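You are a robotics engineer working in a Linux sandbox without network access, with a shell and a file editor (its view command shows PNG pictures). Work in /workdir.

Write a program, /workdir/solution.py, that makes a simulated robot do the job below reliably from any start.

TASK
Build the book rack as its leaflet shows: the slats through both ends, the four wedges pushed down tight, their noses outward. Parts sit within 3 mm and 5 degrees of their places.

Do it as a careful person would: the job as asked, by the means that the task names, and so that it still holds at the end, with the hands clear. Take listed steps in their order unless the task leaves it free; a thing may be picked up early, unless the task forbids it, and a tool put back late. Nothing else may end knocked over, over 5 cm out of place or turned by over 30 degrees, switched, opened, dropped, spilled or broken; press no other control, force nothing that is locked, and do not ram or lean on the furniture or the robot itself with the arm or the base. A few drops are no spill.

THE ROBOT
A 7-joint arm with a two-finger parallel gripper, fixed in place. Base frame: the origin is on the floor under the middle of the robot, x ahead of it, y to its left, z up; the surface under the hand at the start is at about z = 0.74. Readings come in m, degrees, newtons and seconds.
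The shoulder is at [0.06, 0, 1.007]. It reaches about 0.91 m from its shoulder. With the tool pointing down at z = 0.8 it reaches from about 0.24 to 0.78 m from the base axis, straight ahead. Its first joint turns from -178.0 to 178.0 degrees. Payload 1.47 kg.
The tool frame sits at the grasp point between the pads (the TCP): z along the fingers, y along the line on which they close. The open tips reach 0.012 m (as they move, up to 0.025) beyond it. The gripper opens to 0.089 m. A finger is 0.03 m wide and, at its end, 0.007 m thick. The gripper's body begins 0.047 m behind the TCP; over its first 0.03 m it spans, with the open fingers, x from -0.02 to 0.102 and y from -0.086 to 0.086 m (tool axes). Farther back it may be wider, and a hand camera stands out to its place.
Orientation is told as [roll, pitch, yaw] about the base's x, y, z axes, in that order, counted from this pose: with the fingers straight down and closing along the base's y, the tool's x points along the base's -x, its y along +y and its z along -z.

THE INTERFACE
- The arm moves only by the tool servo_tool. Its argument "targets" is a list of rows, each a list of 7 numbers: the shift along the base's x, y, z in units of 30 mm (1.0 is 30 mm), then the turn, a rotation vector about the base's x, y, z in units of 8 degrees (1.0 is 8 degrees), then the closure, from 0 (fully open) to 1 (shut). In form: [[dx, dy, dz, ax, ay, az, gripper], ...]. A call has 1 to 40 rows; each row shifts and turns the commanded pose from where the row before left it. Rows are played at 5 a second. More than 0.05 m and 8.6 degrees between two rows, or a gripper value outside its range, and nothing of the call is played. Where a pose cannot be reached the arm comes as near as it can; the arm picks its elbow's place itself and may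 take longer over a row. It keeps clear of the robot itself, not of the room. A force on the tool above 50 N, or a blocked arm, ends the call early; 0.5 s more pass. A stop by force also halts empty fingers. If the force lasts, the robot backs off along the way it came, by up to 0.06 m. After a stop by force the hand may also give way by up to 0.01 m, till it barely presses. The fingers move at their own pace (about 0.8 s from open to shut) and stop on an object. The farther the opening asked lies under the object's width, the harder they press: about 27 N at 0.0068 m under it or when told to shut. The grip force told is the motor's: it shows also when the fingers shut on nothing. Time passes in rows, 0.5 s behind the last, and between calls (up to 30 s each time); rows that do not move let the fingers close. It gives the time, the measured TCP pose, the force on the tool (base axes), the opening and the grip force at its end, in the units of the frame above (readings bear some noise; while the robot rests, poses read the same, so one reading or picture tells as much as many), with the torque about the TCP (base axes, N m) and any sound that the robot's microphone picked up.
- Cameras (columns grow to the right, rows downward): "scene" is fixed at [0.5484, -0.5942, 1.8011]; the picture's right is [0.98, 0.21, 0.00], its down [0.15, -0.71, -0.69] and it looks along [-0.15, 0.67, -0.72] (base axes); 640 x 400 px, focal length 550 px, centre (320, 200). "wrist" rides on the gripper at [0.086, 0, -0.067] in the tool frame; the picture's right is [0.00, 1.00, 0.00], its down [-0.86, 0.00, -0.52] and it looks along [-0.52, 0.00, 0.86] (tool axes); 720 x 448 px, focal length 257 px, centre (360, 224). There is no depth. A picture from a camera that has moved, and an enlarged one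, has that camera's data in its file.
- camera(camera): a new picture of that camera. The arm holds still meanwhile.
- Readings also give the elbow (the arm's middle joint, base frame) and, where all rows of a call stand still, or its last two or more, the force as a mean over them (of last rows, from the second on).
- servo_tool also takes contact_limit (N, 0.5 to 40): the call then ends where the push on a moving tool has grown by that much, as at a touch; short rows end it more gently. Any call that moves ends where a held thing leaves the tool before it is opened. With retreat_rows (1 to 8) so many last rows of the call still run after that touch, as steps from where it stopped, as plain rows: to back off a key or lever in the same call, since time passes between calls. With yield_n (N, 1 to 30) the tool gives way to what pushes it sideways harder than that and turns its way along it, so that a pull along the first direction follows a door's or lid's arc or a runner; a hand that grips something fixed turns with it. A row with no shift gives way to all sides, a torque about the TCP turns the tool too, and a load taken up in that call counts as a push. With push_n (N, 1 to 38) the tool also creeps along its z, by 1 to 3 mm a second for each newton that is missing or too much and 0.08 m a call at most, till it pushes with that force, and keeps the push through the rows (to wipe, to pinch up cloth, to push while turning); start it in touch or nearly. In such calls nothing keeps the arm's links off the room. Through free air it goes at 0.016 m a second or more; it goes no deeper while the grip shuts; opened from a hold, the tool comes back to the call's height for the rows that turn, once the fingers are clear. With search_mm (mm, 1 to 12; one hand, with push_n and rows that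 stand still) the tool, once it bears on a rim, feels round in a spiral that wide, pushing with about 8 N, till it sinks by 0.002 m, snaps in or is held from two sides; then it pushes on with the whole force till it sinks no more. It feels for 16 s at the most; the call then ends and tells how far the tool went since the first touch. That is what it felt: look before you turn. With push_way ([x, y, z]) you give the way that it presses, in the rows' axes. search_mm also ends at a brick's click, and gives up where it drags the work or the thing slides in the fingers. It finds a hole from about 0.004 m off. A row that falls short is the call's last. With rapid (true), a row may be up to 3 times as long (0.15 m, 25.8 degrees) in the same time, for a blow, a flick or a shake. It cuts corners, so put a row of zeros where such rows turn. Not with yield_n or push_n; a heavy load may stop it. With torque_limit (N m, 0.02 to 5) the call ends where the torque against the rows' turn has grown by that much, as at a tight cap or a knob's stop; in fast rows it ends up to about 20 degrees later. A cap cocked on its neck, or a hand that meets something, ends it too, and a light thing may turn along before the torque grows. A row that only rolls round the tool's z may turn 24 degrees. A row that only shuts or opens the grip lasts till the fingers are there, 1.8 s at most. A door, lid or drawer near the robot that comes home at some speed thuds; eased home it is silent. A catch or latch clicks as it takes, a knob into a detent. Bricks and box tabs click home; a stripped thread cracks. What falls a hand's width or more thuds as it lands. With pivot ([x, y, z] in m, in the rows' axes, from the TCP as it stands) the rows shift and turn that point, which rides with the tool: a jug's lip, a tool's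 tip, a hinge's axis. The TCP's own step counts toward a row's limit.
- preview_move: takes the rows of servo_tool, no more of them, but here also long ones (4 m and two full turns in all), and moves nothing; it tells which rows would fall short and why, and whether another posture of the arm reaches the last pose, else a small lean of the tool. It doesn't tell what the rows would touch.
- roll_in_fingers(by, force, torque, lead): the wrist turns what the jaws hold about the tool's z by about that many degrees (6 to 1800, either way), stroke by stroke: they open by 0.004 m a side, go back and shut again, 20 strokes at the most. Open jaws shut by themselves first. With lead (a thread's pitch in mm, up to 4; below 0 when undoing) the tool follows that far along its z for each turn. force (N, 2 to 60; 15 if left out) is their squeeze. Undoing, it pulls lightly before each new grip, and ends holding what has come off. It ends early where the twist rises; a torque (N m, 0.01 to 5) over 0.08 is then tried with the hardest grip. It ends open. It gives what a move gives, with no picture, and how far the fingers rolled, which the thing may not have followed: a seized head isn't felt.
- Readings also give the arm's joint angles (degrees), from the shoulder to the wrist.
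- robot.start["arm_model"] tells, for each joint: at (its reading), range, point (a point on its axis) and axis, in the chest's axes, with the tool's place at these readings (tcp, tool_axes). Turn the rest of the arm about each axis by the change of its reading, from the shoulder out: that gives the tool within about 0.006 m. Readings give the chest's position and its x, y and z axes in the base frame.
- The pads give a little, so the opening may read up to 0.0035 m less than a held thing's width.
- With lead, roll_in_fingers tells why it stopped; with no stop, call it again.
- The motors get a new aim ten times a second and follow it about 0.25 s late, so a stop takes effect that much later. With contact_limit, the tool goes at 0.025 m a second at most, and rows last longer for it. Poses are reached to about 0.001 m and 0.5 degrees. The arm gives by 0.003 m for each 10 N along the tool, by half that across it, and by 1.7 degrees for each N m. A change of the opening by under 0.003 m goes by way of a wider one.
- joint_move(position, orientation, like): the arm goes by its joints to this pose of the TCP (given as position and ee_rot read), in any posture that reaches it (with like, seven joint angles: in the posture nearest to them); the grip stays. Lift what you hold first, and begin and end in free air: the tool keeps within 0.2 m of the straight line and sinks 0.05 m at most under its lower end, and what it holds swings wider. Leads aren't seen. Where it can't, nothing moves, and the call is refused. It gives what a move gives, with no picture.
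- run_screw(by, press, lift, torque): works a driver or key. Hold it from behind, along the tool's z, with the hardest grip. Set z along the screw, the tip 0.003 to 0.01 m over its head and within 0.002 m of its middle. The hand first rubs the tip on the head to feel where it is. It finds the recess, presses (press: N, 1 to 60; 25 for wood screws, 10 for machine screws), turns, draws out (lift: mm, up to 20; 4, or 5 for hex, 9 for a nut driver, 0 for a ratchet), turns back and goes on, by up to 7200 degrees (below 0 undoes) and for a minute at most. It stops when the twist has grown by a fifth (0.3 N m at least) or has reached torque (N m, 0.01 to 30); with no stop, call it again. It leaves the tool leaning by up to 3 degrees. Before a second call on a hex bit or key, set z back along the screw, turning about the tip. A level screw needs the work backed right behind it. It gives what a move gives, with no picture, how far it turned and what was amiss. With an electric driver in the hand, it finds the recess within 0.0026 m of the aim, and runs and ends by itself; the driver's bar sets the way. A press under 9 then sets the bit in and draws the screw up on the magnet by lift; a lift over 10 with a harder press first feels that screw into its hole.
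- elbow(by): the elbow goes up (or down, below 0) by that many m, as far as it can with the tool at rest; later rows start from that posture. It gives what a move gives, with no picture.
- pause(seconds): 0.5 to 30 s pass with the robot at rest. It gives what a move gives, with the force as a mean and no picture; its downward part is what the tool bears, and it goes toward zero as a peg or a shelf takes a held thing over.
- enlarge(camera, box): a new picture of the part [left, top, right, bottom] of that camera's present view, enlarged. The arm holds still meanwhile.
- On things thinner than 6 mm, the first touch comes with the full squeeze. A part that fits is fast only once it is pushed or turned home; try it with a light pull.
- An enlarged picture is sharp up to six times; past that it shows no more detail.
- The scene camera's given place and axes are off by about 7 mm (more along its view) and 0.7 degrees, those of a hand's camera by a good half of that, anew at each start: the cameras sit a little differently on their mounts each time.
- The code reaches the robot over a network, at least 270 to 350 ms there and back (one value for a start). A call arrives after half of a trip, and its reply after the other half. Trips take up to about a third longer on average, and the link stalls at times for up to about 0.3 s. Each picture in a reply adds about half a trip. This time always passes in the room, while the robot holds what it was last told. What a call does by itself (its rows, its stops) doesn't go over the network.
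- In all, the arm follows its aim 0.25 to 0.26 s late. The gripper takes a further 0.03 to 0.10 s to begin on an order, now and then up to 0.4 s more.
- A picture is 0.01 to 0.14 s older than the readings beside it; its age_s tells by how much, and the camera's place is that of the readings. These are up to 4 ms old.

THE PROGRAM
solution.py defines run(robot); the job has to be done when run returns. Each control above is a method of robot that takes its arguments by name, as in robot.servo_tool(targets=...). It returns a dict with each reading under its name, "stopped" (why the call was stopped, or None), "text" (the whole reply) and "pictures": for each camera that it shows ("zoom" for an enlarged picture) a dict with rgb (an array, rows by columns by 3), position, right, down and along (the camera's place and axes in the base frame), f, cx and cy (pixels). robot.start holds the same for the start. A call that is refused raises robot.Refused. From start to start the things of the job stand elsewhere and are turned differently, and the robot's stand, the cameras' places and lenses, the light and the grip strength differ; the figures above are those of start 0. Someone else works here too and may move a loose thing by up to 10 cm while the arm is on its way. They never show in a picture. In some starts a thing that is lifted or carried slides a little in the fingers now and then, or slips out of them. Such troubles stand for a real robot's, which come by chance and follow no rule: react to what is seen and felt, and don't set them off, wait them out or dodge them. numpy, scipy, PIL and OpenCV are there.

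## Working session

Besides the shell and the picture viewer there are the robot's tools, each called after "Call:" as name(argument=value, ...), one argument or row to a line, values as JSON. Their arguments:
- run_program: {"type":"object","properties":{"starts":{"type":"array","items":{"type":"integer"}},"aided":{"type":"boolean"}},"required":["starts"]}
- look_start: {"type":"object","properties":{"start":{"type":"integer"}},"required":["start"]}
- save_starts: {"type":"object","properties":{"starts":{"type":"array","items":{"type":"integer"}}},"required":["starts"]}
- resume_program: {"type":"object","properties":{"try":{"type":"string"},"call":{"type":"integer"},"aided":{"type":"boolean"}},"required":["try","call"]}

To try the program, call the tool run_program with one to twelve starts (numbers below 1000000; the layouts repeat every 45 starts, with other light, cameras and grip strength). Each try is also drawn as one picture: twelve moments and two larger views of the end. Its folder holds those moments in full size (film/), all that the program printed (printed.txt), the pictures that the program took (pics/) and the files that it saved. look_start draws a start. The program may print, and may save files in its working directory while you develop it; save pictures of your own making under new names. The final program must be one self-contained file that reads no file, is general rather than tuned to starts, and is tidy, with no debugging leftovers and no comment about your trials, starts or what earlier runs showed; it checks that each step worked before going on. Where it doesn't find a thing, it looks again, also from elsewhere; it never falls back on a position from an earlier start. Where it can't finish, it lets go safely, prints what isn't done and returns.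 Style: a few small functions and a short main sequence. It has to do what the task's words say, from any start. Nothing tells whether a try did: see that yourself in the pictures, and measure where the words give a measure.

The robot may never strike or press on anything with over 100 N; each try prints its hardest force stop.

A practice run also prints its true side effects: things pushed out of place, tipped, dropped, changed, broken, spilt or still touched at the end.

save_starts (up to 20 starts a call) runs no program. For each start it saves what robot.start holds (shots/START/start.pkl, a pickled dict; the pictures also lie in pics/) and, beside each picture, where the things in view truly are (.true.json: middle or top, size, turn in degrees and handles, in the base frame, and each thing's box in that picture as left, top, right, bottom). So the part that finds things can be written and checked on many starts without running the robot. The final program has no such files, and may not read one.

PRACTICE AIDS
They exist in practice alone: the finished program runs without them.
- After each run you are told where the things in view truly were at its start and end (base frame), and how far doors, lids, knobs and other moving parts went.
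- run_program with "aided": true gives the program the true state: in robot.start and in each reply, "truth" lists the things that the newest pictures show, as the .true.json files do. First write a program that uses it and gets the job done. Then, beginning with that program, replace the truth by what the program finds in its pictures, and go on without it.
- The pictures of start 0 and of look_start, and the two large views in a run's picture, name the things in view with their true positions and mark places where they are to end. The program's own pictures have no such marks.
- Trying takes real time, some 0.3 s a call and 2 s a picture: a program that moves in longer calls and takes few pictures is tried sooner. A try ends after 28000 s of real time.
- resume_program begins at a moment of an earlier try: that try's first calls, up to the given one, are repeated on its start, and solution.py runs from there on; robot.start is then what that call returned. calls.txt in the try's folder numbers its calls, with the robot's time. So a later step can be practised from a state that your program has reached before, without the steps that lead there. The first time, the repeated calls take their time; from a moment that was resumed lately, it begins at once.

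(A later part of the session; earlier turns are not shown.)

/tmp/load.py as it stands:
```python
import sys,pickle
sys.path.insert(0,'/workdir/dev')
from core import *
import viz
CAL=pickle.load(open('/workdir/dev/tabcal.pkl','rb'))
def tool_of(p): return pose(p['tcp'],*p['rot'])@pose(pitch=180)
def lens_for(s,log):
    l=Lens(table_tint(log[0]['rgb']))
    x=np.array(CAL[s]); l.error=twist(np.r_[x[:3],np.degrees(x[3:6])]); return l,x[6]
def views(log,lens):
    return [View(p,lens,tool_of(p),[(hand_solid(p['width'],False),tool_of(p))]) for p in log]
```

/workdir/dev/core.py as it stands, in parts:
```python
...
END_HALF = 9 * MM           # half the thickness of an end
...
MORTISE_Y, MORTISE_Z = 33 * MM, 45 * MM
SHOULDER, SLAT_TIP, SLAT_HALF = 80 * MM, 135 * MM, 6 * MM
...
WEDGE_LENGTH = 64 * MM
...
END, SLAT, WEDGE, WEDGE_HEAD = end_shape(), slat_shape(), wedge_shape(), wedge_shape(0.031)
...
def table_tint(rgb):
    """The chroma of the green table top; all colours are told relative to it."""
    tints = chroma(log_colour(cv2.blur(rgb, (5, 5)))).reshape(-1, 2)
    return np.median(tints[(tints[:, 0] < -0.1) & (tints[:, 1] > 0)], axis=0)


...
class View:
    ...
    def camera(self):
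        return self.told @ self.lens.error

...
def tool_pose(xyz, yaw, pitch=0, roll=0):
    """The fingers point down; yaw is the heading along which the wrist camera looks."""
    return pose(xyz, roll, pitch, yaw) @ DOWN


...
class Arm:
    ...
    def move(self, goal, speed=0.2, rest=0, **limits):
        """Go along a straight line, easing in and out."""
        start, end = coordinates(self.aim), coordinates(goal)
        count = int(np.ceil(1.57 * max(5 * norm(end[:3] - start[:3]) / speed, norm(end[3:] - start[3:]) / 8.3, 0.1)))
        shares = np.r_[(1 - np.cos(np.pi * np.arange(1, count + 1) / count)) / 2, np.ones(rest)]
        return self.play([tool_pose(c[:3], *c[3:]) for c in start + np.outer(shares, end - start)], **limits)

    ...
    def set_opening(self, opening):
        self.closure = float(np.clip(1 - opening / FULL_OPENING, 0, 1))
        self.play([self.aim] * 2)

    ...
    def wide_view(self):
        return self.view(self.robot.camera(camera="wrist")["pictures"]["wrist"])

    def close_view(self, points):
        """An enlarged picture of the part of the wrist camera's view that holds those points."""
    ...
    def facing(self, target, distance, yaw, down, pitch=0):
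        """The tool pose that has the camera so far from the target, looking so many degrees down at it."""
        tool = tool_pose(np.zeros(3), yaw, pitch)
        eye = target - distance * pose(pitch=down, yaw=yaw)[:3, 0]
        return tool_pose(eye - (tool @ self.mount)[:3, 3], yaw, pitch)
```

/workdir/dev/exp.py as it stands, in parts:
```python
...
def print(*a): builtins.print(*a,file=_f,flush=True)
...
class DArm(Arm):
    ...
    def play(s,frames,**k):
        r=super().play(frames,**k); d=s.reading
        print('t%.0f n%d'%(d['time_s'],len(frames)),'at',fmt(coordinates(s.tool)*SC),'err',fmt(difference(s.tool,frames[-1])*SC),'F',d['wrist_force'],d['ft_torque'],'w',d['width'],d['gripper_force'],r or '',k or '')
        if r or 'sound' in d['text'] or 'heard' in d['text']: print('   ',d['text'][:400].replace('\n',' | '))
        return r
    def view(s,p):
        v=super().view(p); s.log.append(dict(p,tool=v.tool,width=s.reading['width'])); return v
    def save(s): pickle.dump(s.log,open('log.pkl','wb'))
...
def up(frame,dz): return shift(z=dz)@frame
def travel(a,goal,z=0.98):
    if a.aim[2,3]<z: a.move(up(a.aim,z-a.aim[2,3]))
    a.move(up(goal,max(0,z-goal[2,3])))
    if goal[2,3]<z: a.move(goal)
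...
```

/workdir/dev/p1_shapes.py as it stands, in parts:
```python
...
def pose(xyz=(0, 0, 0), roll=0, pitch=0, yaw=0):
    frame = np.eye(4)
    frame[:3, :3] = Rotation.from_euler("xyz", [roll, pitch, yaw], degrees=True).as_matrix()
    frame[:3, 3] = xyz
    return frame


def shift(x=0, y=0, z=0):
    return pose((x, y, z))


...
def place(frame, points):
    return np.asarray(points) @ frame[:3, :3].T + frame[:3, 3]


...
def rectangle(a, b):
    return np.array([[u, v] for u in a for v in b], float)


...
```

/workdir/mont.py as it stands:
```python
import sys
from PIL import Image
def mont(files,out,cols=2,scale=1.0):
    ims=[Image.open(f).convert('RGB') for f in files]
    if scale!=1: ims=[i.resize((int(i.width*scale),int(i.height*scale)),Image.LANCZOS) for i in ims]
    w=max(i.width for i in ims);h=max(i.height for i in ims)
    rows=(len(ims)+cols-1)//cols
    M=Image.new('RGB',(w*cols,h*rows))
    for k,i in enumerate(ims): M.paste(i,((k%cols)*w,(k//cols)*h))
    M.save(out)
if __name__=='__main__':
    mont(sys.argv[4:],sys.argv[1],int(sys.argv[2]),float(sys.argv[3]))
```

View /tmp/m.png

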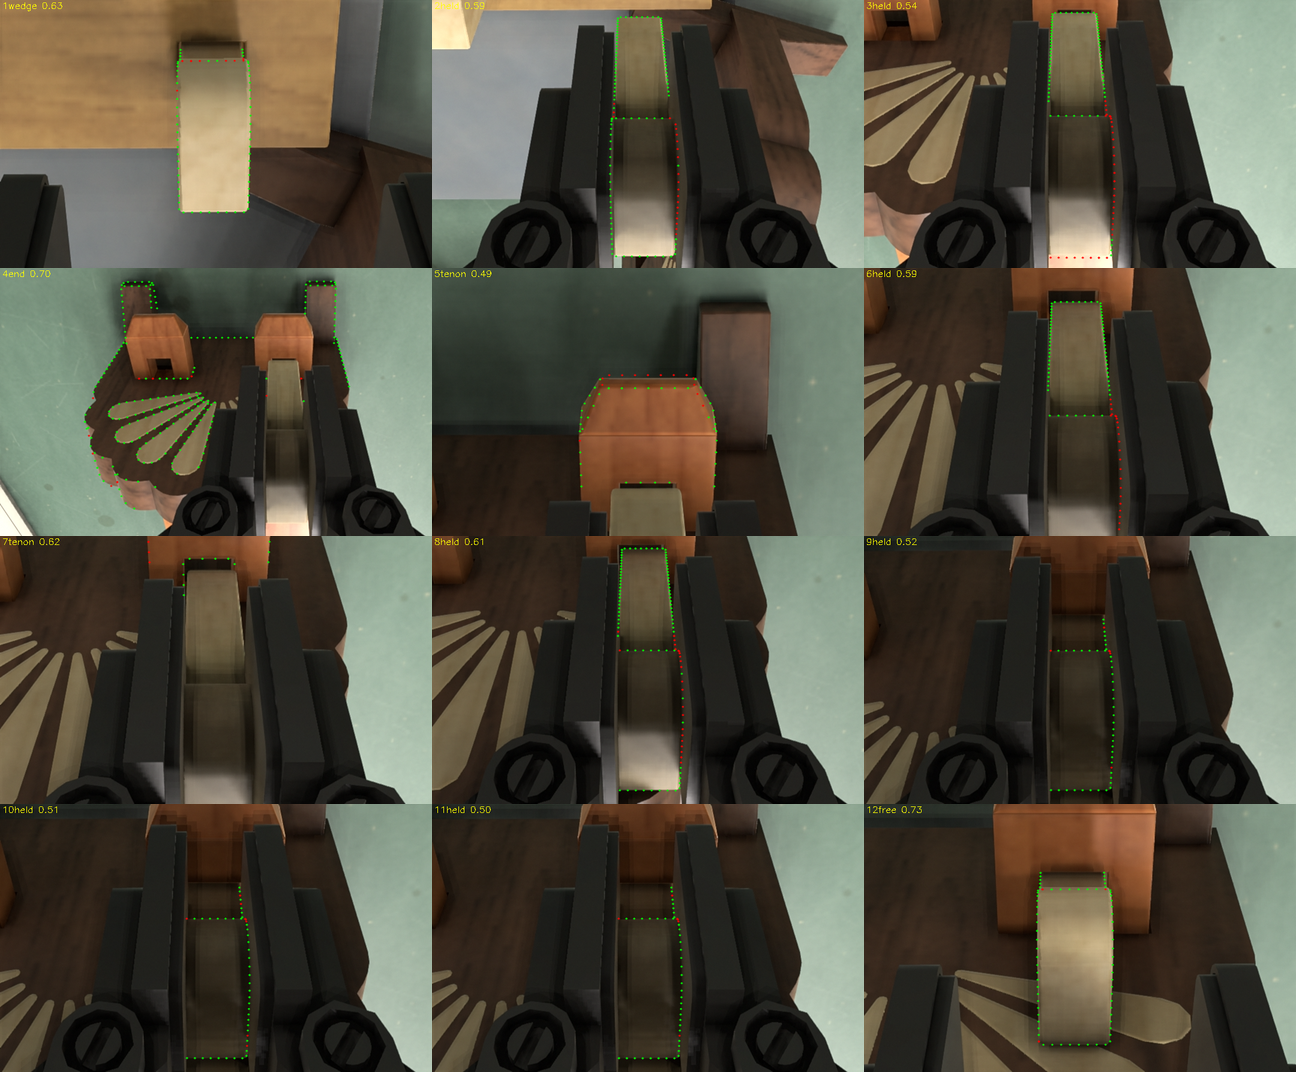

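View /workdir/runs/020_start11/film.png

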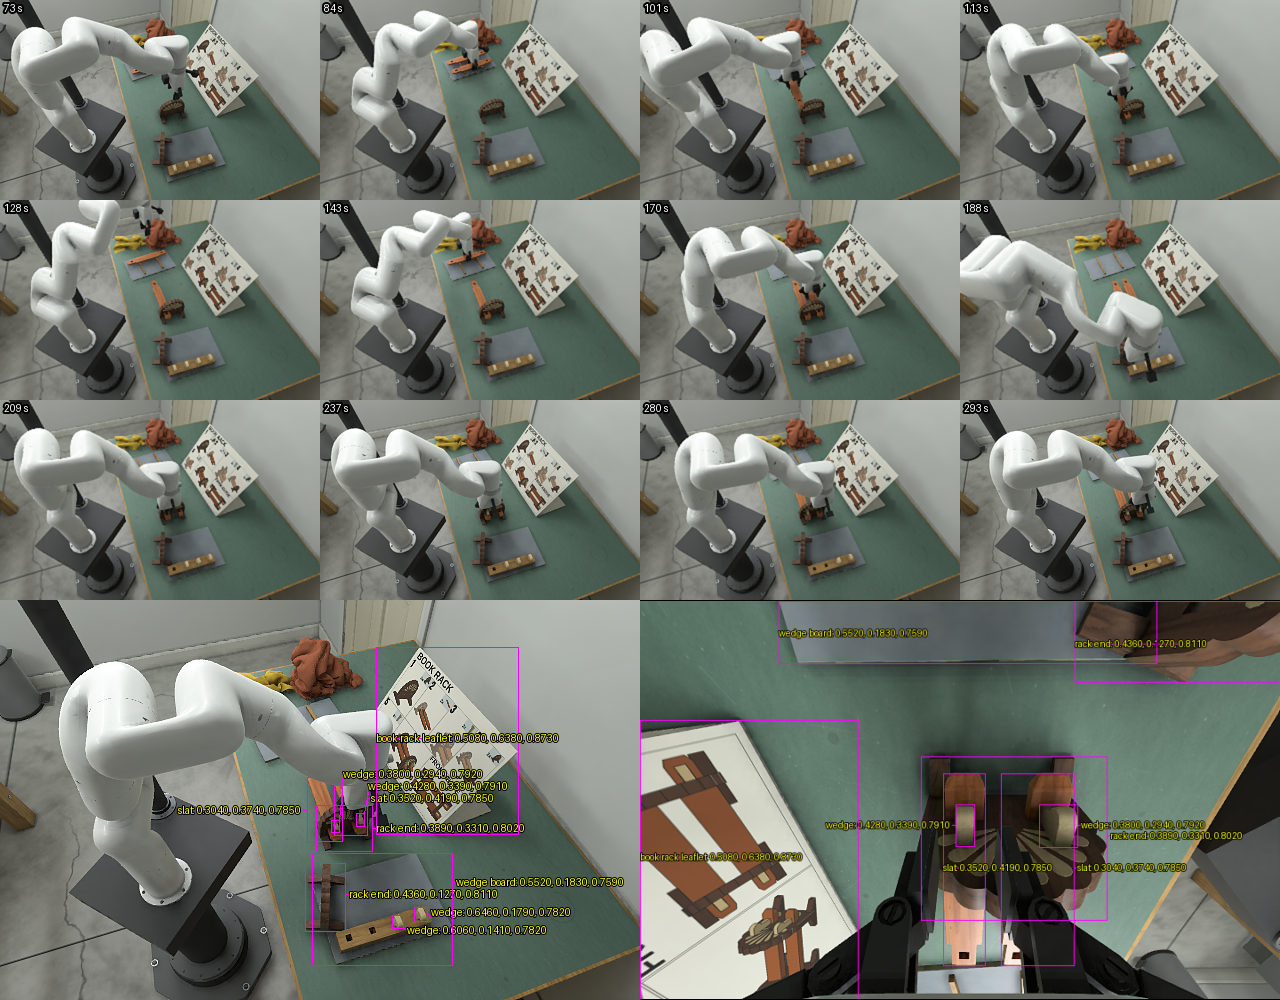

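```bash
cd /workdir; cat /tmp/reg.py; ls runs/020_start11/film; cat runs/020_start11/printed.txt | head
```

```text
exec(open('/tmp/load.py').read())
import core
def regress(shape,fits,keyf,lensfree=True,minn=8,wide=0.8*MM):
    """fits: list of Fit (each its own pose, lens shared by identity)"""
    keys={};rows=[]
    lenses=[]
    for f in fits:
        if not any(f.lines[0].view.lens is l for l in lenses): lenses.append(f.lines[0].view.lens)
    tree=cKDTree(shape.points)
    for i,f in enumerate(fits):
        for view in [l.view for l in f.lines]:
            l=Profiles(shape,f.pose,view,2.5*wide,getattr(f,'blk',()))
            found,val=l.peaks(np.zeros(len(l.points)),wide*l.scale/l.step)
            idx=tree.query(l.points)[1]
            k=l.step/l.scale*1e3
            sc=np.array([MM,MM,MM,1,1,1])
            Jp=np.array([l.offsets(f.pose@twist(0.01*a*sc))*100*k for a in np.eye(6)]).T
            e0=view.lens.error.copy(); Jl=[]
            for a in np.eye(6):
                view.lens.error=e0@twist(0.01*a*sc); Jl.append(l.offsets(f.pose)*100*k)
            view.lens.error=e0; Jl=np.array(Jl).T
            li=[view.lens is x for x in lenses].index(True)
            for j,m in enumerate(idx):
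                if val[j]<0.3: continue
                p=shape.points[m]; ent=[]
                if shape.kind[m]>=OPENING:
                    n=-unit(shape.inward[m]-shape.along[m]*(shape.inward[m]@shape.along[m]))
                    ent.append((keyf(p,n,shape.kind[m]),Jp[j,:3]@n))
                    ent.append((keyf(p,shape.first[m],0) if shape.kind[m]==OPENING else 'inlay level',Jp[j,:3]@shape.first[m]))
                elif shape.kind[m]==SMOOTH:
                    n=unit(shape.first[m]+shape.second[m]); ent.append((keyf(p,n,1),Jp[j,:3]@n))
                else:
                    D=np.linalg.pinv(np.array([shape.first[m],shape.second[m]]))
                    ent+=[(keyf(p,shape.first[m],0),Jp[j,:3]@D[:,0]),(keyf(p,shape.second[m],0),Jp[j,:3]@D[:,1])]
                for kk,_ in ent: keys.setdefault(kk,len(keys))
                rows.append((i,li,Jp[j],Jl[j],ent,found[j]*k,val[j]))
    n0=6*len(fits);n1=n0+6*len(lenses);N=n1+len(keys)
    A=np.zeros((len(rows),N));b=np.zeros(len(rows));w=b.copy()
    for r,(i,li,jp,jl,ent,y,v) in enumerate(rows):
        A[r,6*i:6*i+6]=jp;A[r,n0+6*li:n0+6*li+6]=jl;b[r]=y;w[r]=v
        for kk,c in ent: A[r,n1+keys[kk]]+=c
    prior=np.r_[np.full(n0,1e-3),np.full(n1-n0,1e-2 if lensfree else 1e6),np.full(len(keys),0.5)]
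    x=np.zeros(N)
    for s in (1,.7,.5,.3,.3,.2,.2):
        ww=w**2/(1+((A@x-b)/s)**2); x=np.linalg.solve((A.T*ww)@A+np.diag(prior),(A.T*ww)@b)
    res=A@x-b
    print('median res',np.median(abs(res)).round(3))
    for i,f in enumerate(fits): print('pose',untwist(f.pose@twist(x[6*i:6*i+6]*sc)).round(5),x[6*i:6*i+6].round(2))
    for i,l in enumerate(lenses): print('lens',(untwist(l.error)/sc).round(2),'->',(untwist(l.error)/sc+x[n0+6*i:n0+6*i+6]).round(2))
    for kk in sorted(keys,key=str):
        c=abs(A[:,n1+keys[kk]])>0.3
        if c.sum()>=minn: print(kk,c.sum(),x[n1+keys[kk]].round(2),'res',np.median(abs(res[c])).round(2))
def end_key(p,n,kind):
    p=p*1e3; s=np.array([np.sign(p[0]) or 1,np.sign(p[1]) or 1,1]); p=p*s;n=n*s
    if kind==INLAY:
        r=p[1:]-[0,60]; a=np.degrees(np.arctan2(r[1],r[0])); R=norm(r)
        return 'petal %s'%('root' if n[1:]@r/R<-.8 else 'tip' if n[1:]@r/R>.8 else 'corner' if R>50 else 'side in' if R<25 else 'side mid' if R<38 else 'side out')
    if kind==OPENING: return 'mortise %s'%n.round(0).astype(int)
    if p[2]>58.5 and abs(n[0])<0.5:
        r=p[1:]-[0,60]; a=np.degrees(np.arctan2(r[1],r[0]))
        return 'lobe low %d'%(a//5*5) if a<25 else 'lobe %d'%(abs((a+10)%20-10)//3*3)
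    return 'face %s %.1f'%((n+0).round(1)+0,n@p)
if __name__=='__main__':
    fits=[]
    for s in (11,17):
        log=pickle.load(open(f'/workdir/runs/010_start{s}/log.pkl','rb'))
        lens,dz=lens_for(s,log)
        V=views([p for p in log if p['tag']=='end'],lens)[1::2]
        e=min([t for t in log[0]['truth'] if t['name']=='rack end'],key=lambda t:np.hypot(t['centre'][0]-0.36,t['centre'][1]-0.36))
        g=pose((*e['centre'][:2],TABLE),yaw=e['yaw']); print(e['centre'],e['yaw'])
        fits.append(Fit(END,g,V,[2,2,2,1,1,1]))
    regress(END,fits,end_key)
00_73s.png
01_84s.png
02_101s.png
03_113s.png
04_128s.png
05_143s.png
06_170s.png
07_188s.png
08_209s.png
09_237s.png
10_280s.png
11_293s.png
```

```bash
cd /workdir; ls runs/002_start1/pics runs/003_start0/pics runs/004_start11/pics | head -60; grep -n "enlarge\|leaf" runs/00[234]*/solution.py | head -20
```

```text
runs/002_start1/pics:
000_scene.json
000_scene.png
000_wrist.json
000_wrist.png

runs/003_start0/pics:
000_scene.json
000_scene.png
000_wrist.json
000_wrist.png
001_zoom.json
001_zoom.png
002_zoom.json
002_zoom.png
003_zoom.json
003_zoom.png
004_zoom.json
004_zoom.png
005_zoom.json
005_zoom.png
006_zoom.json
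006_zoom.png
007_zoom.json
007_zoom.png
008_zoom.json
008_zoom.png
009_zoom.json
009_zoom.png

runs/004_start11/pics:
000_scene.json
000_scene.png
000_wrist.json
000_wrist.png
006_wrist.json
006_wrist.png
007_zoom.json
007_zoom.png
012_wrist.json
012_wrist.png
013_zoom.json
013_zoom.png
018_wrist.json
018_wrist.png
019_zoom.json
019_zoom.png
024_wrist.json
024_wrist.png
025_zoom.json
025_zoom.png
030_wrist.json
030_wrist.png
031_zoom.json
031_zoom.png
036_wrist.json
036_wrist.png
037_zoom.json
037_zoom.png
042_wrist.json
runs/003_start0/solution.py:5:        r=robot.enlarge(camera=cam,box=box)
```

```bash
cd /workdir; cat runs/003_start0/solution.py; rm -f /tmp/m.png; python3 mont.py /tmp/m.png 3 0.7 runs/003_start0/pics/00[1-9]_zoom.png
```

```text
import numpy as np
from PIL import Image
def run(robot):
    for i,(cam,box) in enumerate([("scene",[330,25,490,205]),("scene",[335,30,425,130]),("scene",[400,60,485,160]),("scene",[350,100,460,200]),("scene",[380,210,480,300]),("scene",[280,140,370,220]),("scene",[200,110,330,200]),("scene",[350,270,480,370]),("wrist",[380,0,640,230])]):
        r=robot.enlarge(camera=cam,box=box)
        print(r['text'])
        print({k:{a:(b if a!='rgb' else b.shape) for a,b in v.items()} for k,v in r['pictures'].items()})
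```

View /tmp/m.png

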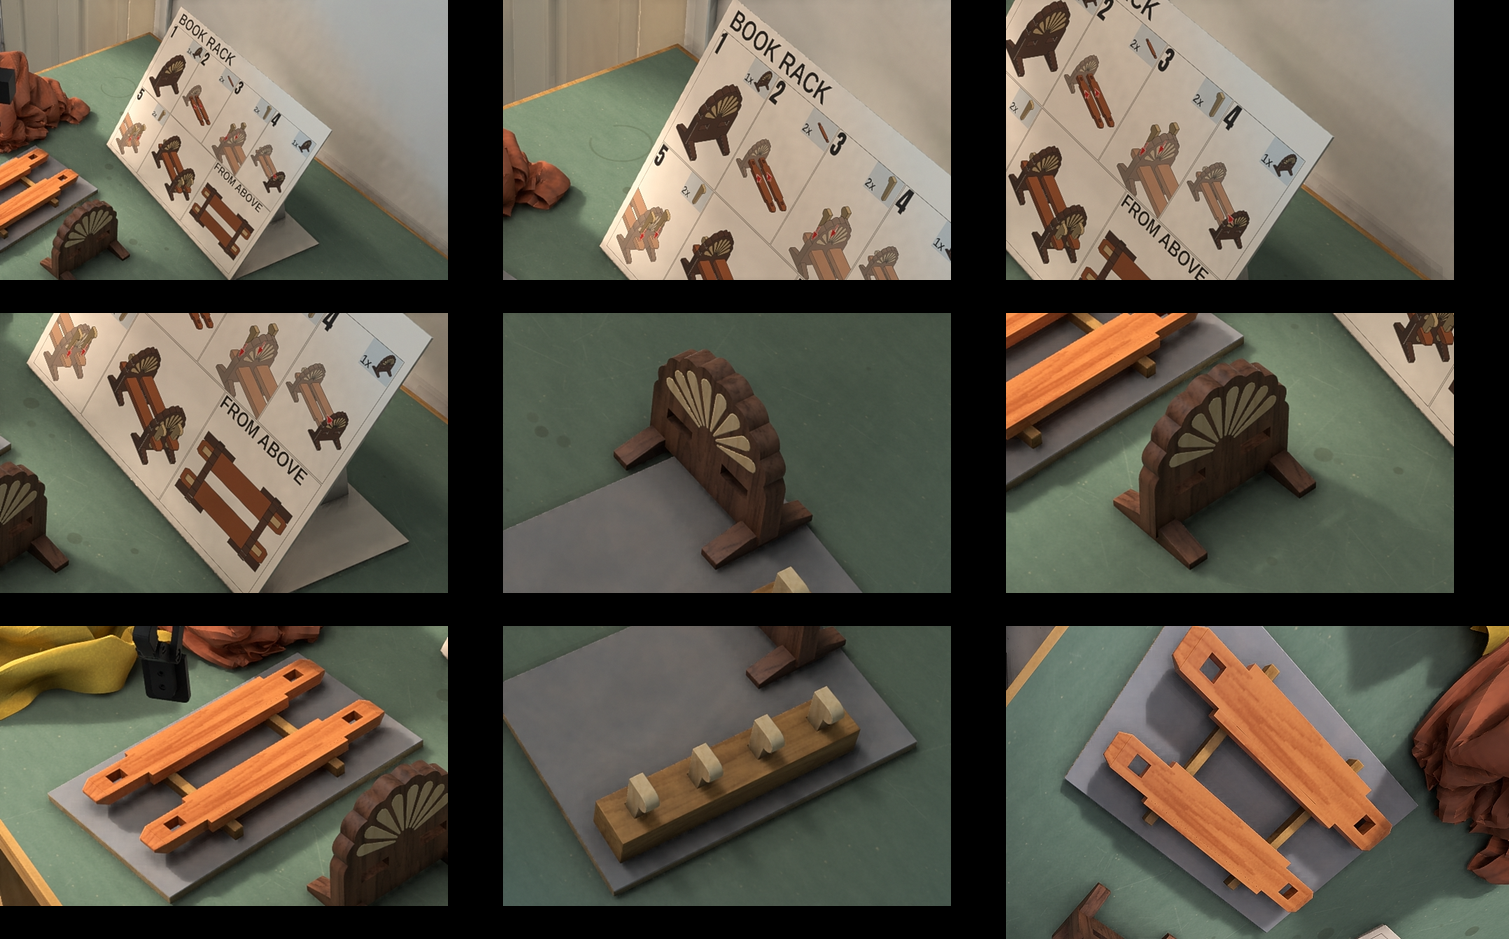

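```bash
cd /workdir
cat > solution.py <<'EOF'
import sys
sys.path.insert(0,'/workdir/dev')
from exp import *
def run(robot):
    a=DArm(robot,11); a.closure=1-.03/.089; a.quiet=True
    a.lens.tint=table_tint(a.wide_view().rgb)
    end=pose((.3886,.3315,.7405),yaw=133.2)
    seat=lambda side: end@shift(END_HALF,side*MORTISE_Y,MORTISE_Z)@shift(SHOULDER)@pose(yaw=180)
    at=lambda side,out,z: end@shift(-END_HALF-out,side*MORTISE_Y,MORTISE_Z+SLAT_HALF+z+WEDGE_LENGTH)@pose(yaw=180)
    a.set_opening(.089)
    travel(a,tool_pose((.44,.47,.91),80,-15),z=.97); a.play([a.aim]*2)
    a.wide_view()
    for d in (0,):
      a.close_view(np.array([.48,.61,.82])+np.array([[.07,-.06,-.05],[-.07,.06,-.05],[.09,-.04,.06],[-.05,.08,.06]]))
    for box in ([360,120,600,270],[420,200,660,350],[480,120,720,270]):
      a.view(robot.enlarge(camera='wrist',box=box)['pictures']['zoom'])
    # side views of the joint
    for yaw,down,pitch in ((225,50,-10),(180,45,-15),(100,45,-15)):
        tgt=place(end,(-.025,0,.055))
        travel(a,a.facing(tgt,.23,yaw,down,pitch),z=.97); a.play([a.aim]*2)
        a.close_view(place(end,rectangle((-.05,.0),(-.05,.05))@np.eye(3)[:2]+[0,0,.05]))
        a.close_view(place(end,END.corners))
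    travel(a,up(at(1,0,-.031)@tool_pose((.0215,0,.025),180),.01),z=.97); a.set_opening(0)
    a.quiet=False
    for f in (3,6,10,15,20,30,3):
        a.play([a.aim]*8,push_n=f); print('PUSH',f,a.reading['position'],a.reading.get('mean force')); a.aim=a.tool
        T=a.robot.camera(camera='wrist')['truth']; print([ (t['name'],t['centre'],t['foot_top_z']) for t in T if t['name']=='wedge'])
    a.move(up(a.aim,.05)); a.save()
EOF
```

```text
(no output)
```

Call:
resume_program(
  try="020_start11",
  call=177,
  aided=true,
)

```text
start 11: the program ran to its end; ended at 362 s after 48 calls; force stops 0; side effects: none; picture: runs/021_start11/film.png
truly, at the start (base frame, m): rack end middle [0.357, 0.375, 0.802], turned -159.0 degrees; rack end middle [0.435, 0.126, 0.811], turned 24.0 degrees; slat middle [0.068, 0.64, 0.767], turned 51.0 degrees; slat middle [0.134, 0.587, 0.767], turned 51.0 degrees; wedge middle [0.524, 0.064, 0.782], turned -47.0 degrees; wedge middle [0.564, 0.102, 0.782], turned -47.0 degrees; wedge middle [0.605, 0.139, 0.782], turned -47.0 degrees; wedge middle [0.645, 0.177, 0.782], turned -47.0 degrees; slat board middle [0.101, 0.614, 0.75], turned -39.0 degrees; duster middle [-0.115, 0.732, 0.758], its own corners [[-0.116, 0.819, 0.741], [-0.004, 0.764, 0.753], [-0.161, 0.6, 0.741], [-0.22, 0.778, 0.741]], 34% lying open
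truly, at the end (base frame, m): rack end middle [0.389, 0.331, 0.802], turned 133.0 degrees; rack end middle [0.436, 0.127, 0.811], turned 24.0 degrees; slat middle [0.353, 0.419, 0.785], turned 133.0 degrees; slat middle [0.305, 0.374, 0.787], turned 133.0 degrees; wedge middle [0.38, 0.293, 0.787], turned -47.0 degrees; wedge middle [0.428, 0.338, 0.791], turned -47.0 degrees; wedge middle [0.606, 0.141, 0.782], turned -47.0 degrees; wedge middle [0.646, 0.179, 0.782], turned -47.0 degrees; wedge board middle [0.552, 0.183, 0.759], turned -47.0 degrees; book rack leaflet middle [0.508, 0.638, 0.873], turned -41.0 degrees
```

```bash
cd /workdir; grep -A1 PUSH runs/021_start11/log.txt | cut -c1-200; ls runs/021_start11/pics/*.png; rm -f /tmp/m.png; python3 mont.py /tmp/m.png 3 0.7 $(ls runs/021_start11/pics/*.png | sed -n 2,13p)
```

```text
PUSH 3 [0.3863, 0.2875, 0.8487] [0.1, 0.17, -0.11]
[('wedge', [0.38, 0.294, 0.792], [0.76, 0.824]), ('wedge', [0.428, 0.339, 0.791], [0.759, 0.823]), ('wedge', [0.606, 0.141, 0.782], [0.75, 0.814]), ('wedge', [0.646, 0.179, 0.782], [0.75, 0.814])]
--
PUSH 6 [0.3874, 0.2882, 0.8477] [-0.91, -1.03, 5.59]
[('wedge', [0.38, 0.294, 0.791], [0.759, 0.823]), ('wedge', [0.428, 0.339, 0.791], [0.759, 0.823]), ('wedge', [0.606, 0.141, 0.782], [0.75, 0.814]), ('wedge', [0.646, 0.179, 0.782], [0.75, 0.814])]
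--
PUSH 10 [0.3877, 0.2887, 0.8467] [-2.35, -1.47, 9.57]
[('wedge', [0.38, 0.294, 0.79], [0.758, 0.823]), ('wedge', [0.428, 0.339, 0.791], [0.759, 0.823]), ('wedge', [0.606, 0.141, 0.782], [0.75, 0.814]), ('wedge', [0.646, 0.179, 0.782], [0.75, 0.814])]
--
PUSH 15 [0.3884, 0.2893, 0.8454] [-3.17, -1.48, 14.11]
[('wedge', [0.38, 0.294, 0.789], [0.757, 0.822]), ('wedge', [0.428, 0.339, 0.791], [0.759, 0.823]), ('wedge', [0.606, 0.141, 0.782], [0.75, 0.814]), ('wedge', [0.646, 0.179, 0.782], [0.75, 0.814])]
--
PUSH 20 [0.3889, 0.2897, 0.8443] [-3.98, -2.24, 18.93]
[('wedge', [0.38, 0.294, 0.788], [0.756, 0.82]), ('wedge', [0.428, 0.339, 0.791], [0.759, 0.823]), ('wedge', [0.606, 0.141, 0.782], [0.75, 0.814]), ('wedge', [0.646, 0.179, 0.782], [0.75, 0.814])]
--
PUSH 30 [0.3896, 0.2905, 0.8428] [-6.16, -4.93, 28.71]
[('wedge', [0.381, 0.294, 0.787], [0.754, 0.819]), ('wedge', [0.429, 0.339, 0.791], [0.759, 0.823]), ('wedge', [0.606, 0.141, 0.782], [0.75, 0.814]), ('wedge', [0.646, 0.179, 0.782], [0.75, 0.814])]
--
PUSH 3 [0.3879, 0.2886, 0.843] [0.43, 1.07, 5.5]
[('wedge', [0.38, 0.293, 0.787], [0.754, 0.819]), ('wedge', [0.428, 0.338, 0.791], [0.759, 0.823]), ('wedge', [0.606, 0.141, 0.782], [0.75, 0.814]), ('wedge', [0.646, 0.179, 0.782], [0.75, 0.814])]
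runs/021_start11/pics/213_scene.png
runs/021_start11/pics/214_wrist.png
runs/021_start11/pics/220_wrist.png
runs/021_start11/pics/221_zoom.png
runs/021_start11/pics/222_zoom.png
runs/021_start11/pics/223_zoom.png
runs/021_start11/pics/224_zoom.png
runs/021_start11/pics/230_zoom.png
runs/021_start11/pics/231_zoom.png
runs/021_start11/pics/236_zoom.png
runs/021_start11/pics/237_zoom.png
runs/021_start11/pics/243_zoom.png
runs/021_start11/pics/244_zoom.png
runs/021_start11/pics/250_wrist.png
runs/021_start11/pics/252_wrist.png
runs/021_start11/pics/255_wrist.png
runs/021_start11/pics/257_wrist.png
runs/021_start11/pics/259_wrist.png
runs/021_start11/pics/261_wrist.png
runs/021_start11/pics/263_wrist.png
```

View /tmp/m.png

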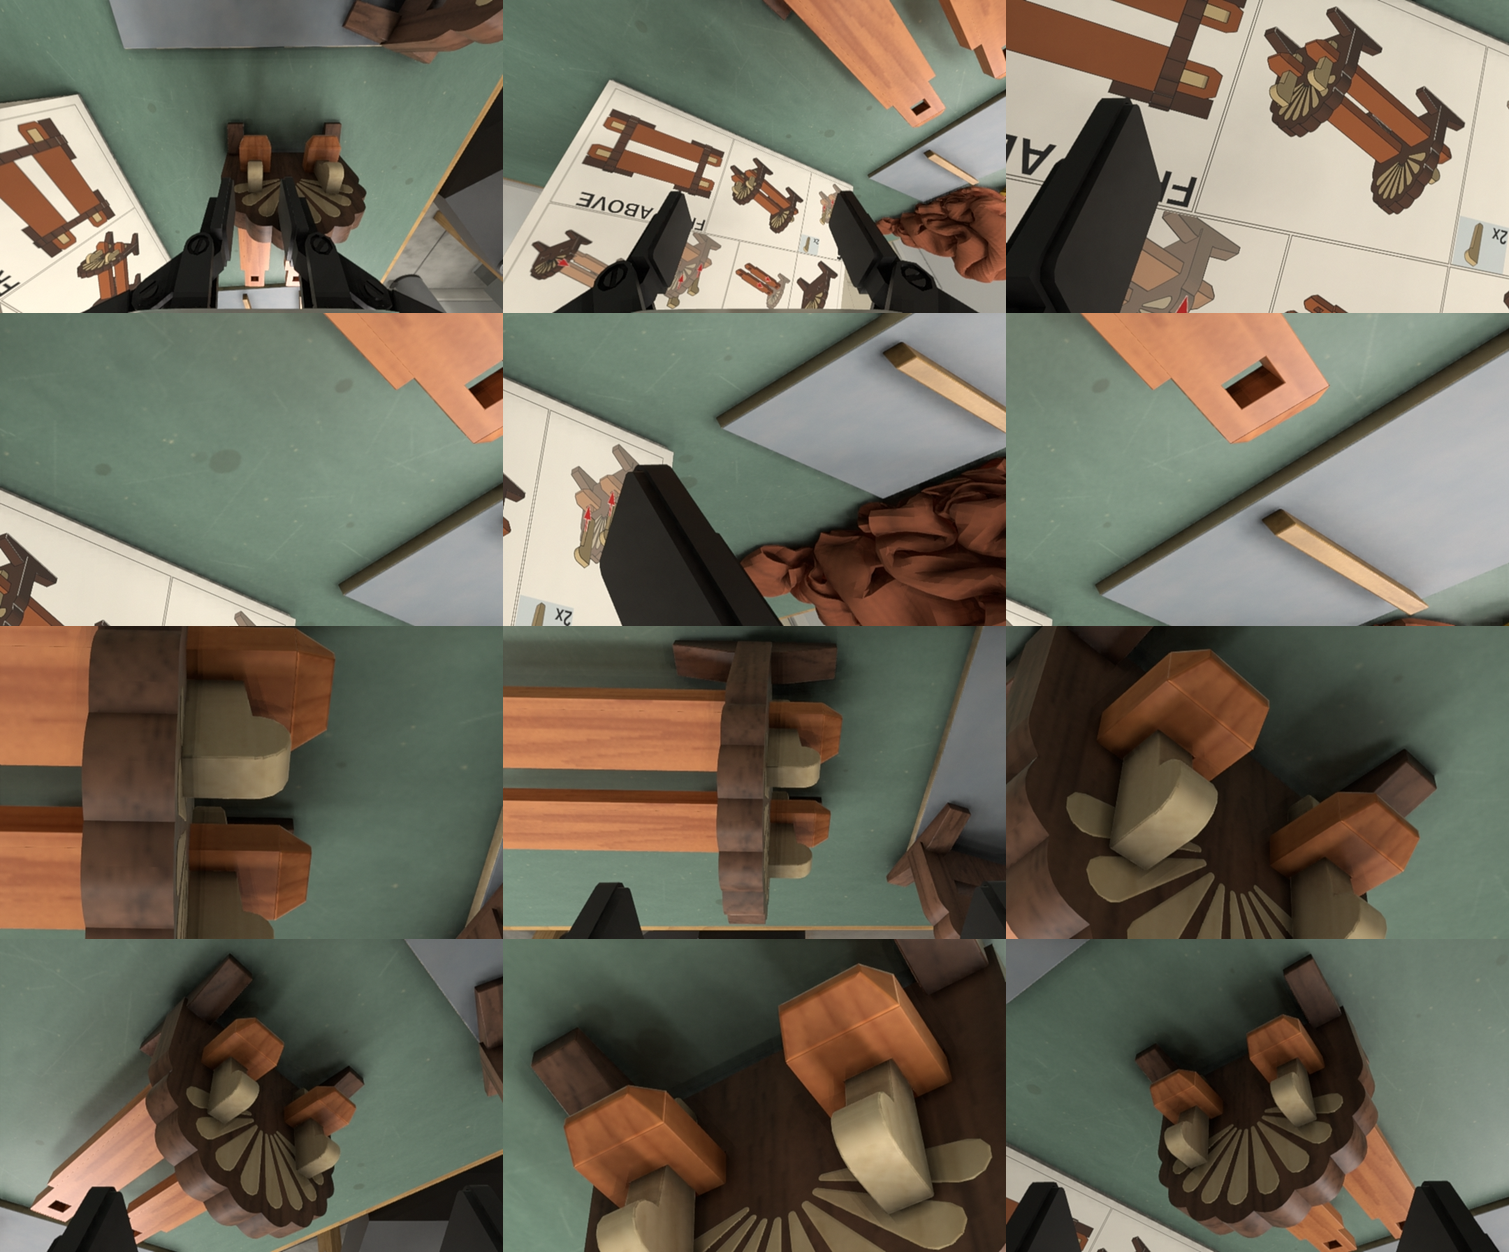

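```bash
cd /workdir; cat > solution.py <<'EOF'
import sys
sys.path.insert(0,'/workdir/dev')
from exp import *
def run(robot):
    a=DArm(robot,11); a.closure=1-.03/.089; a.quiet=True
    a.set_opening(.089)
    travel(a,tool_pose((.44,.47,.91),80,-15),z=.97); a.play([a.aim]*2)
    for box in ([325,222,445,297],[320,228,440,303]):
      a.view(robot.enlarge(camera='wrist',box=box)['pictures']['zoom'])
    a.move(tool_pose((.447,.525,.875),75,-20),rest=2,contact_limit=5)
    a.wide_view()
    for box in ([300,170,480,282],[320,190,440,265],[320,230,440,305],[370,220,490,295]):
      a.view(robot.enlarge(camera='wrist',box=box)['pictures']['zoom'])
    a.save()
EOF
```

```text
(no output)
```

Call:
resume_program(
  try="020_start11",
  call=177,
)

```text
start 11: the program ran to its end; ended at 309 s after 13 calls; force stops 0; side effects: none; picture: runs/022_start11/film.png
truly, at the start (base frame, m): rack end middle [0.357, 0.375, 0.802], turned -159.0 degrees; rack end middle [0.435, 0.126, 0.811], turned 24.0 degrees; slat middle [0.068, 0.64, 0.767], turned 51.0 degrees; slat middle [0.134, 0.587, 0.767], turned 51.0 degrees; wedge middle [0.524, 0.064, 0.782], turned -47.0 degrees; wedge middle [0.564, 0.102, 0.782], turned -47.0 degrees; wedge middle [0.605, 0.139, 0.782], turned -47.0 degrees; wedge middle [0.645, 0.177, 0.782], turned -47.0 degrees; slat board middle [0.101, 0.614, 0.75], turned -39.0 degrees; duster middle [-0.115, 0.732, 0.758], its own corners [[-0.116, 0.819, 0.741], [-0.004, 0.764, 0.753], [-0.161, 0.6, 0.741], [-0.22, 0.778, 0.741]], 34% lying open
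truly, at the end (base frame, m): rack end middle [0.389, 0.331, 0.802], turned 133.0 degrees; rack end middle [0.436, 0.127, 0.811], turned 24.0 degrees; slat middle [0.352, 0.419, 0.785], turned 133.0 degrees; slat middle [0.304, 0.374, 0.785], turned 133.0 degrees; wedge middle [0.38, 0.294, 0.792], turned -47.0 degrees; wedge middle [0.428, 0.339, 0.791], turned -47.0 degrees; wedge middle [0.606, 0.141, 0.782], turned -47.0 degrees; wedge middle [0.646, 0.179, 0.782], turned -47.0 degrees; book rack leaflet middle [0.508, 0.638, 0.873], turned -41.0 degrees; slat board middle [0.101, 0.614, 0.75], turned -39.0 degrees; wedge board middle [0.552, 0.183, 0.759], turned -47.0 degrees
```

```bash
cd /workdir; ls runs/022_start11/pics/*.png; rm -f /tmp/m.png; python3 mont.py /tmp/m.png 3 0.6 $(ls runs/022_start11/pics/*.png | sed -n 2,13p); python3 -c "
import json;print([t for t in json.load(open('shots/11/pics/000_scene.true.json'))['things'] if 'leaf' in t['name']])"
```

```text
runs/022_start11/pics/214_scene.png
runs/022_start11/pics/220_zoom.png
runs/022_start11/pics/221_zoom.png
runs/022_start11/pics/223_wrist.png
runs/022_start11/pics/224_zoom.png
runs/022_start11/pics/225_zoom.png
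runs/022_start11/pics/227_zoom.png
runs/022_start11/pics/228_zoom.png
[]
```

View /tmp/m.png

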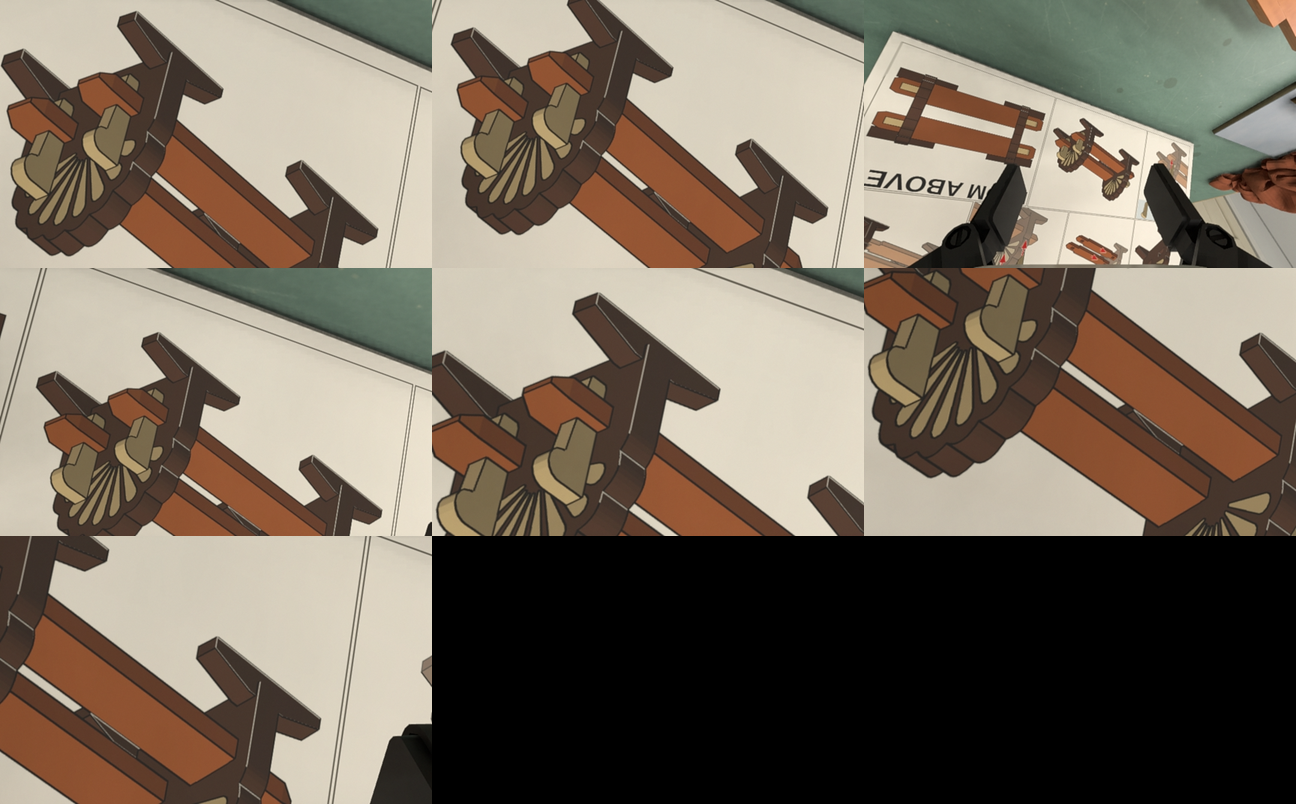

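```bash
cd /workdir; rm -f /tmp/m.png; python3 -c "
import cv2
im=cv2.imread('runs/022_start11/pics/224_zoom.png')
c=cv2.resize(im[80:448,40:440],None,fx=3,fy=3,interpolation=cv2.INTER_CUBIC)
for x in range(0,1200,150): cv2.putText(c,str(x),(x,12),0,.4,(255,0,0)); cv2.line(c,(x,0),(x,20),(255,0,0))
cv2.imwrite('/tmp/m.png',c)"
```

```text
(no output)
```

View /tmp/m.png

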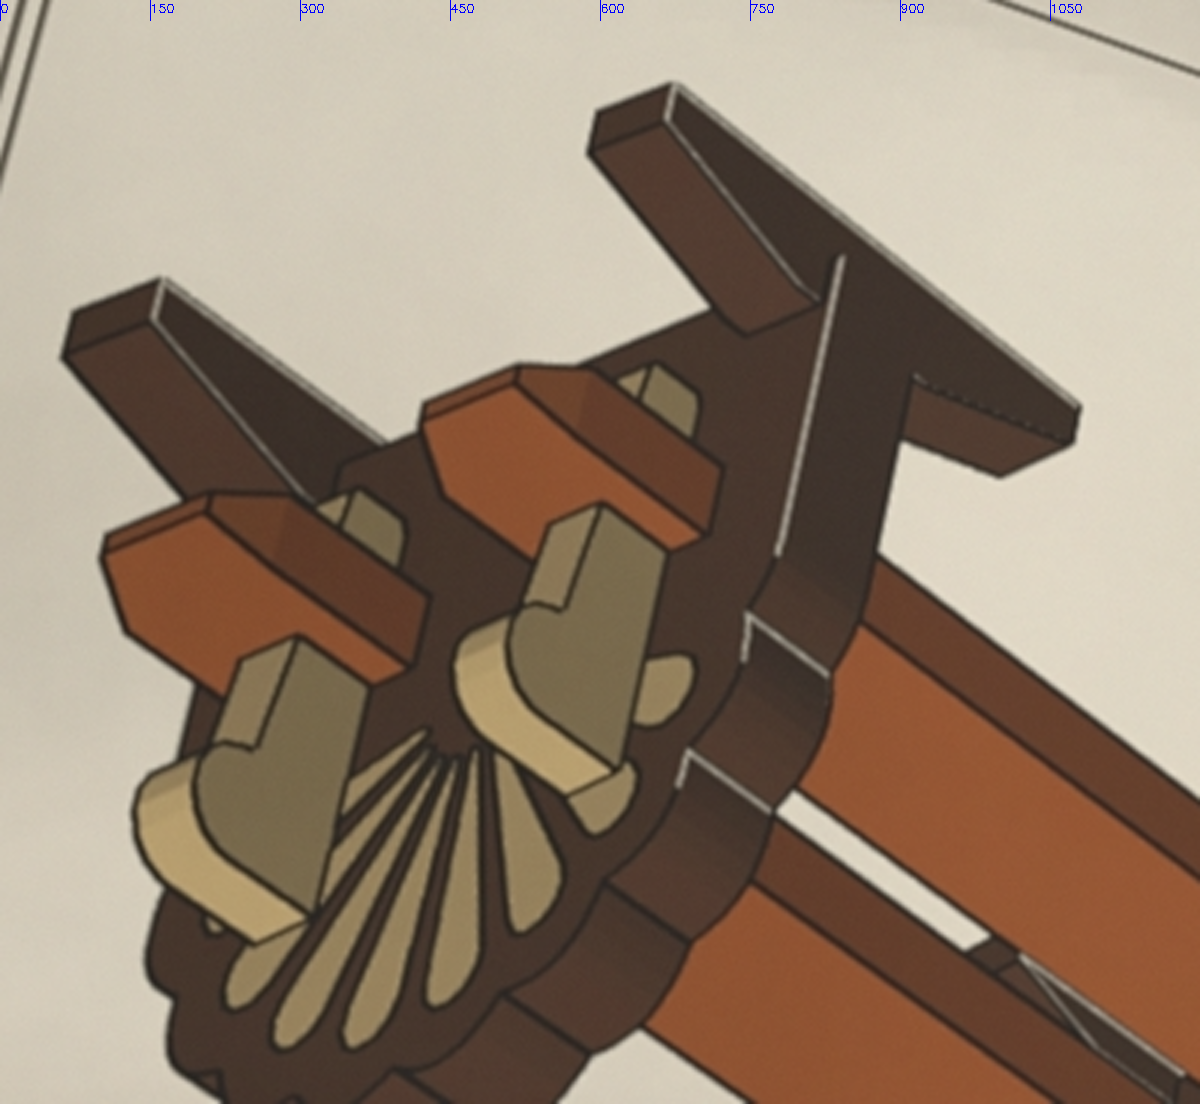

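```bash
cd /workdir; cat > /tmp/leaf.py <<'EOF'
import numpy as np
from scipy.optimize import least_squares
def pts(h,R,fz):
    P=[((-45,64.7,0),(675,85)),((-45,64.7,fz),(667,120)),((-45,47.3,0),(597,111)),((-45,47.3,fz),(589,152)),((45,64.7,0),(1080,406)),((45,64.7,fz),(1073,443)),((45,47.3,fz),(1001,477)),
    ((-45,-47.3,0),(163,280)),((-45,-47.3,fz),(154,318)),((-45,-64.7,0),(74,312)),((-45,-64.7,fz),(64,356)),((-9,67.4,8),(841,257)),
    ((-9,48,39),(723,467)),((-9,48,51),(707,534)),((-9,-18,39),(430,597)),((-9,-18,51),(412,665)),
    ((-9,39,51),(668,550)),((-9,-27,51),(372,687)),((-9,39,51+h),(618,768)),((-9,27,51+h),(567,796)),((-9,-27,51+h),(313,916)),((-9,-39,51+h),(256,944))]
    for a,p,q in ((10,(748,614),(830,676)),(30,(688,752),(773,812)),(50,(604,881),(691,941)),(70,(502,993),(591,1054))):
        y,z=R*1.04*np.cos(np.radians(a)),60+R*np.sin(np.radians(a)); P+=[((-9,y,z),p),((9,y,z),q)]
    for a,p in ((20,(692,668)),(40,(614,828)),(60,(527,931)),(80,(441,1007)),(100,(356,1049)),(120,(283,1049)),(140,(230,1006))):
        P.append(((-9,56.1*np.cos(np.radians(a)),60+56.1*np.sin(np.radians(a))),p))
    return np.array([p for p,_ in P],float),np.array([q for _,q in P],float)
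def res(x):
    X,u=pts(*x[11:]); M=np.r_[x[:11],1].reshape(3,4); v=np.c_[X,np.ones(len(X))]@M.T
    w=np.ones(len(X)); w[-7:]=.3
    return np.r_[((v[:,:2]/v[:,2:]-u)*w[:,None]).ravel(),(x[12]-61)*10]
X,u=pts(35,61,7); A=np.linalg.lstsq(np.c_[X,np.ones(len(X))],u,rcond=None)[0].T
r=least_squares(res,np.r_[A.ravel(),0,0,0,35,61,7],x_scale='jac',loss='soft_l1',f_scale=2)
print(r.x[11:],np.abs(r.fun).round(0))
M=np.r_[r.x[:11],1].reshape(3,4)
def onplane(px,axis,val):
    def f(q):
        X=np.insert(q,axis,val); v=M@np.r_[X,1]; return v[:2]/v[2]-px
    return np.insert(least_squares(f,[0,0]).x,axis,val).round(1)
for n,px,y in (('shank at tenon',(602,503),39),('under nose',(564,609),39),('nose',(537,602),39),('nose',(512,625),39),('nose',(507,660),39),('nose',(530,705),39),('tip front',(655,364),39),('tip back',(693,390),39),('tip back2',(700,408),39),
  ('shank at tenon',(298,634),-27),('under nose',(257,748),-27),('tip front',(358,490),-27),('tip back',(400,517),-27),('tip back2',(407,535),-27)): print(n,onplane(px,1,y))
for n,px,ax,v in (('tenon tip top r',(516,383),0,-55),('tenon tip top l',(421,425),0,-55),('tip bot r',(521,365),0,-55),('tip bot l',(425,403),0,-55),('chamfer l',(444,496),2,51),('cham r',(575,437),2,51),('cham r bot',(591,369),2,39)): print(n,onplane(px,ax,v))
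EOF
python3 /tmp/leaf.py
```

```text
[36.81919229 61.40703834  6.81945809] [1. 1. 2. 1. 2. 1. 1. 2. 2. 1. 2. 1. 3. 2. 1. 0. 3. 3. 2. 1. 0. 1. 1. 1.
 0. 3. 1. 1. 0. 3. 1. 2. 1. 1. 2. 1. 2. 1. 1. 1. 1. 0. 0. 1. 2. 4. 0. 5.
 0. 1. 1. 2. 1. 0. 0. 2. 1. 2. 0. 1. 0. 6. 4. 5. 5. 3. 2. 1. 0. 0. 2. 1.
 2. 0. 4.]
shank at tenon [-22.7  39.   51.3]
under nose [-25.1  39.   70.7]
nose [-30.   39.   72.6]
nose [-33.4  39.   78.4]
nose [-32.8  39.   83.9]
nose [-27.1  39.   87.9]
tip front [-19.   39.   24.9]
tip back [-11.2  39.   24.4]
tip back2 [-9.2 39.  26.3]
shank at tenon [-22.9 -27.   50.9]
under nose [-24.9 -27.   70.4]
tip front [-19.  -27.   24.9]
tip back [-11.  -27.   24.3]
tip back2 [ -9.1 -27.   26.2]
tenon tip top r [-55.   57.1  57. ]
tenon tip top l [-55.   36.4  57.4]
tip bot r [-55.   57.2  54. ]
tip bot l [-55.   36.   53.6]
chamfer l [-35.5  17.8  51. ]
cham r [-35.9  47.4  51. ]
cham r bot [-35.7  47.   39. ]
```

```bash
cd /workdir; grep -n " 27[89]\.\| 28[0-2]\." runs/020_start11/calls.txt; cat > solution.py <<'EOF'
import sys
sys.path.insert(0,'/workdir/dev')
from exp import *
def run(robot):
    a=DArm(robot,11); a.closure=1; a.quiet=True
    a.lens.tint=table_tint(a.wide_view().rgb)
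    end=pose((.3883,.3322,.7405),yaw=133.4)
    seat=lambda side: end@shift(END_HALF,side*MORTISE_Y,MORTISE_Z)@shift(SHOULDER)@pose(yaw=180)
    at=lambda side,out,z: end@shift(-END_HALF-out,side*MORTISE_Y,MORTISE_Z+SLAT_HALF+z+WEDGE_LENGTH)@pose(yaw=180)
    def T(l):
        T=a.robot.camera(camera='wrist')['truth']; print(l,a.reading['position'],a.reading.get('mean force'),[ (t['name'],t['centre'],t['foot_top_z']) for t in T if t['name'] in('wedge','slat') and t['centre'][1]>.3 and t['centre'][0]>.33])
    a.move(up(a.aim,-.011),speed=.02); a.set_opening(.03); a.play([a.aim]*5); T('dropped')
    a.move(up(a.aim,.04),speed=.05); a.set_opening(0)
    a.move(at(-1,0,-.022)@tool_pose((.0215,0,.025),180),speed=.03); T('above')
    for f in (1,1,2,2,3,4,5,6,8,8,8,10):
        a.play([a.aim]*10,push_n=f); a.aim=a.tool; T('push %d'%f)
    a.move(up(a.aim,.05)); a.play([a.aim]*30);T('free'); a.save()
EOF
```

```text
166:166 279.8 s servo_tool
167:167 280.1 s enlarge
168:168 282.0 s servo_tool
169:169 282.4 s enlarge
```

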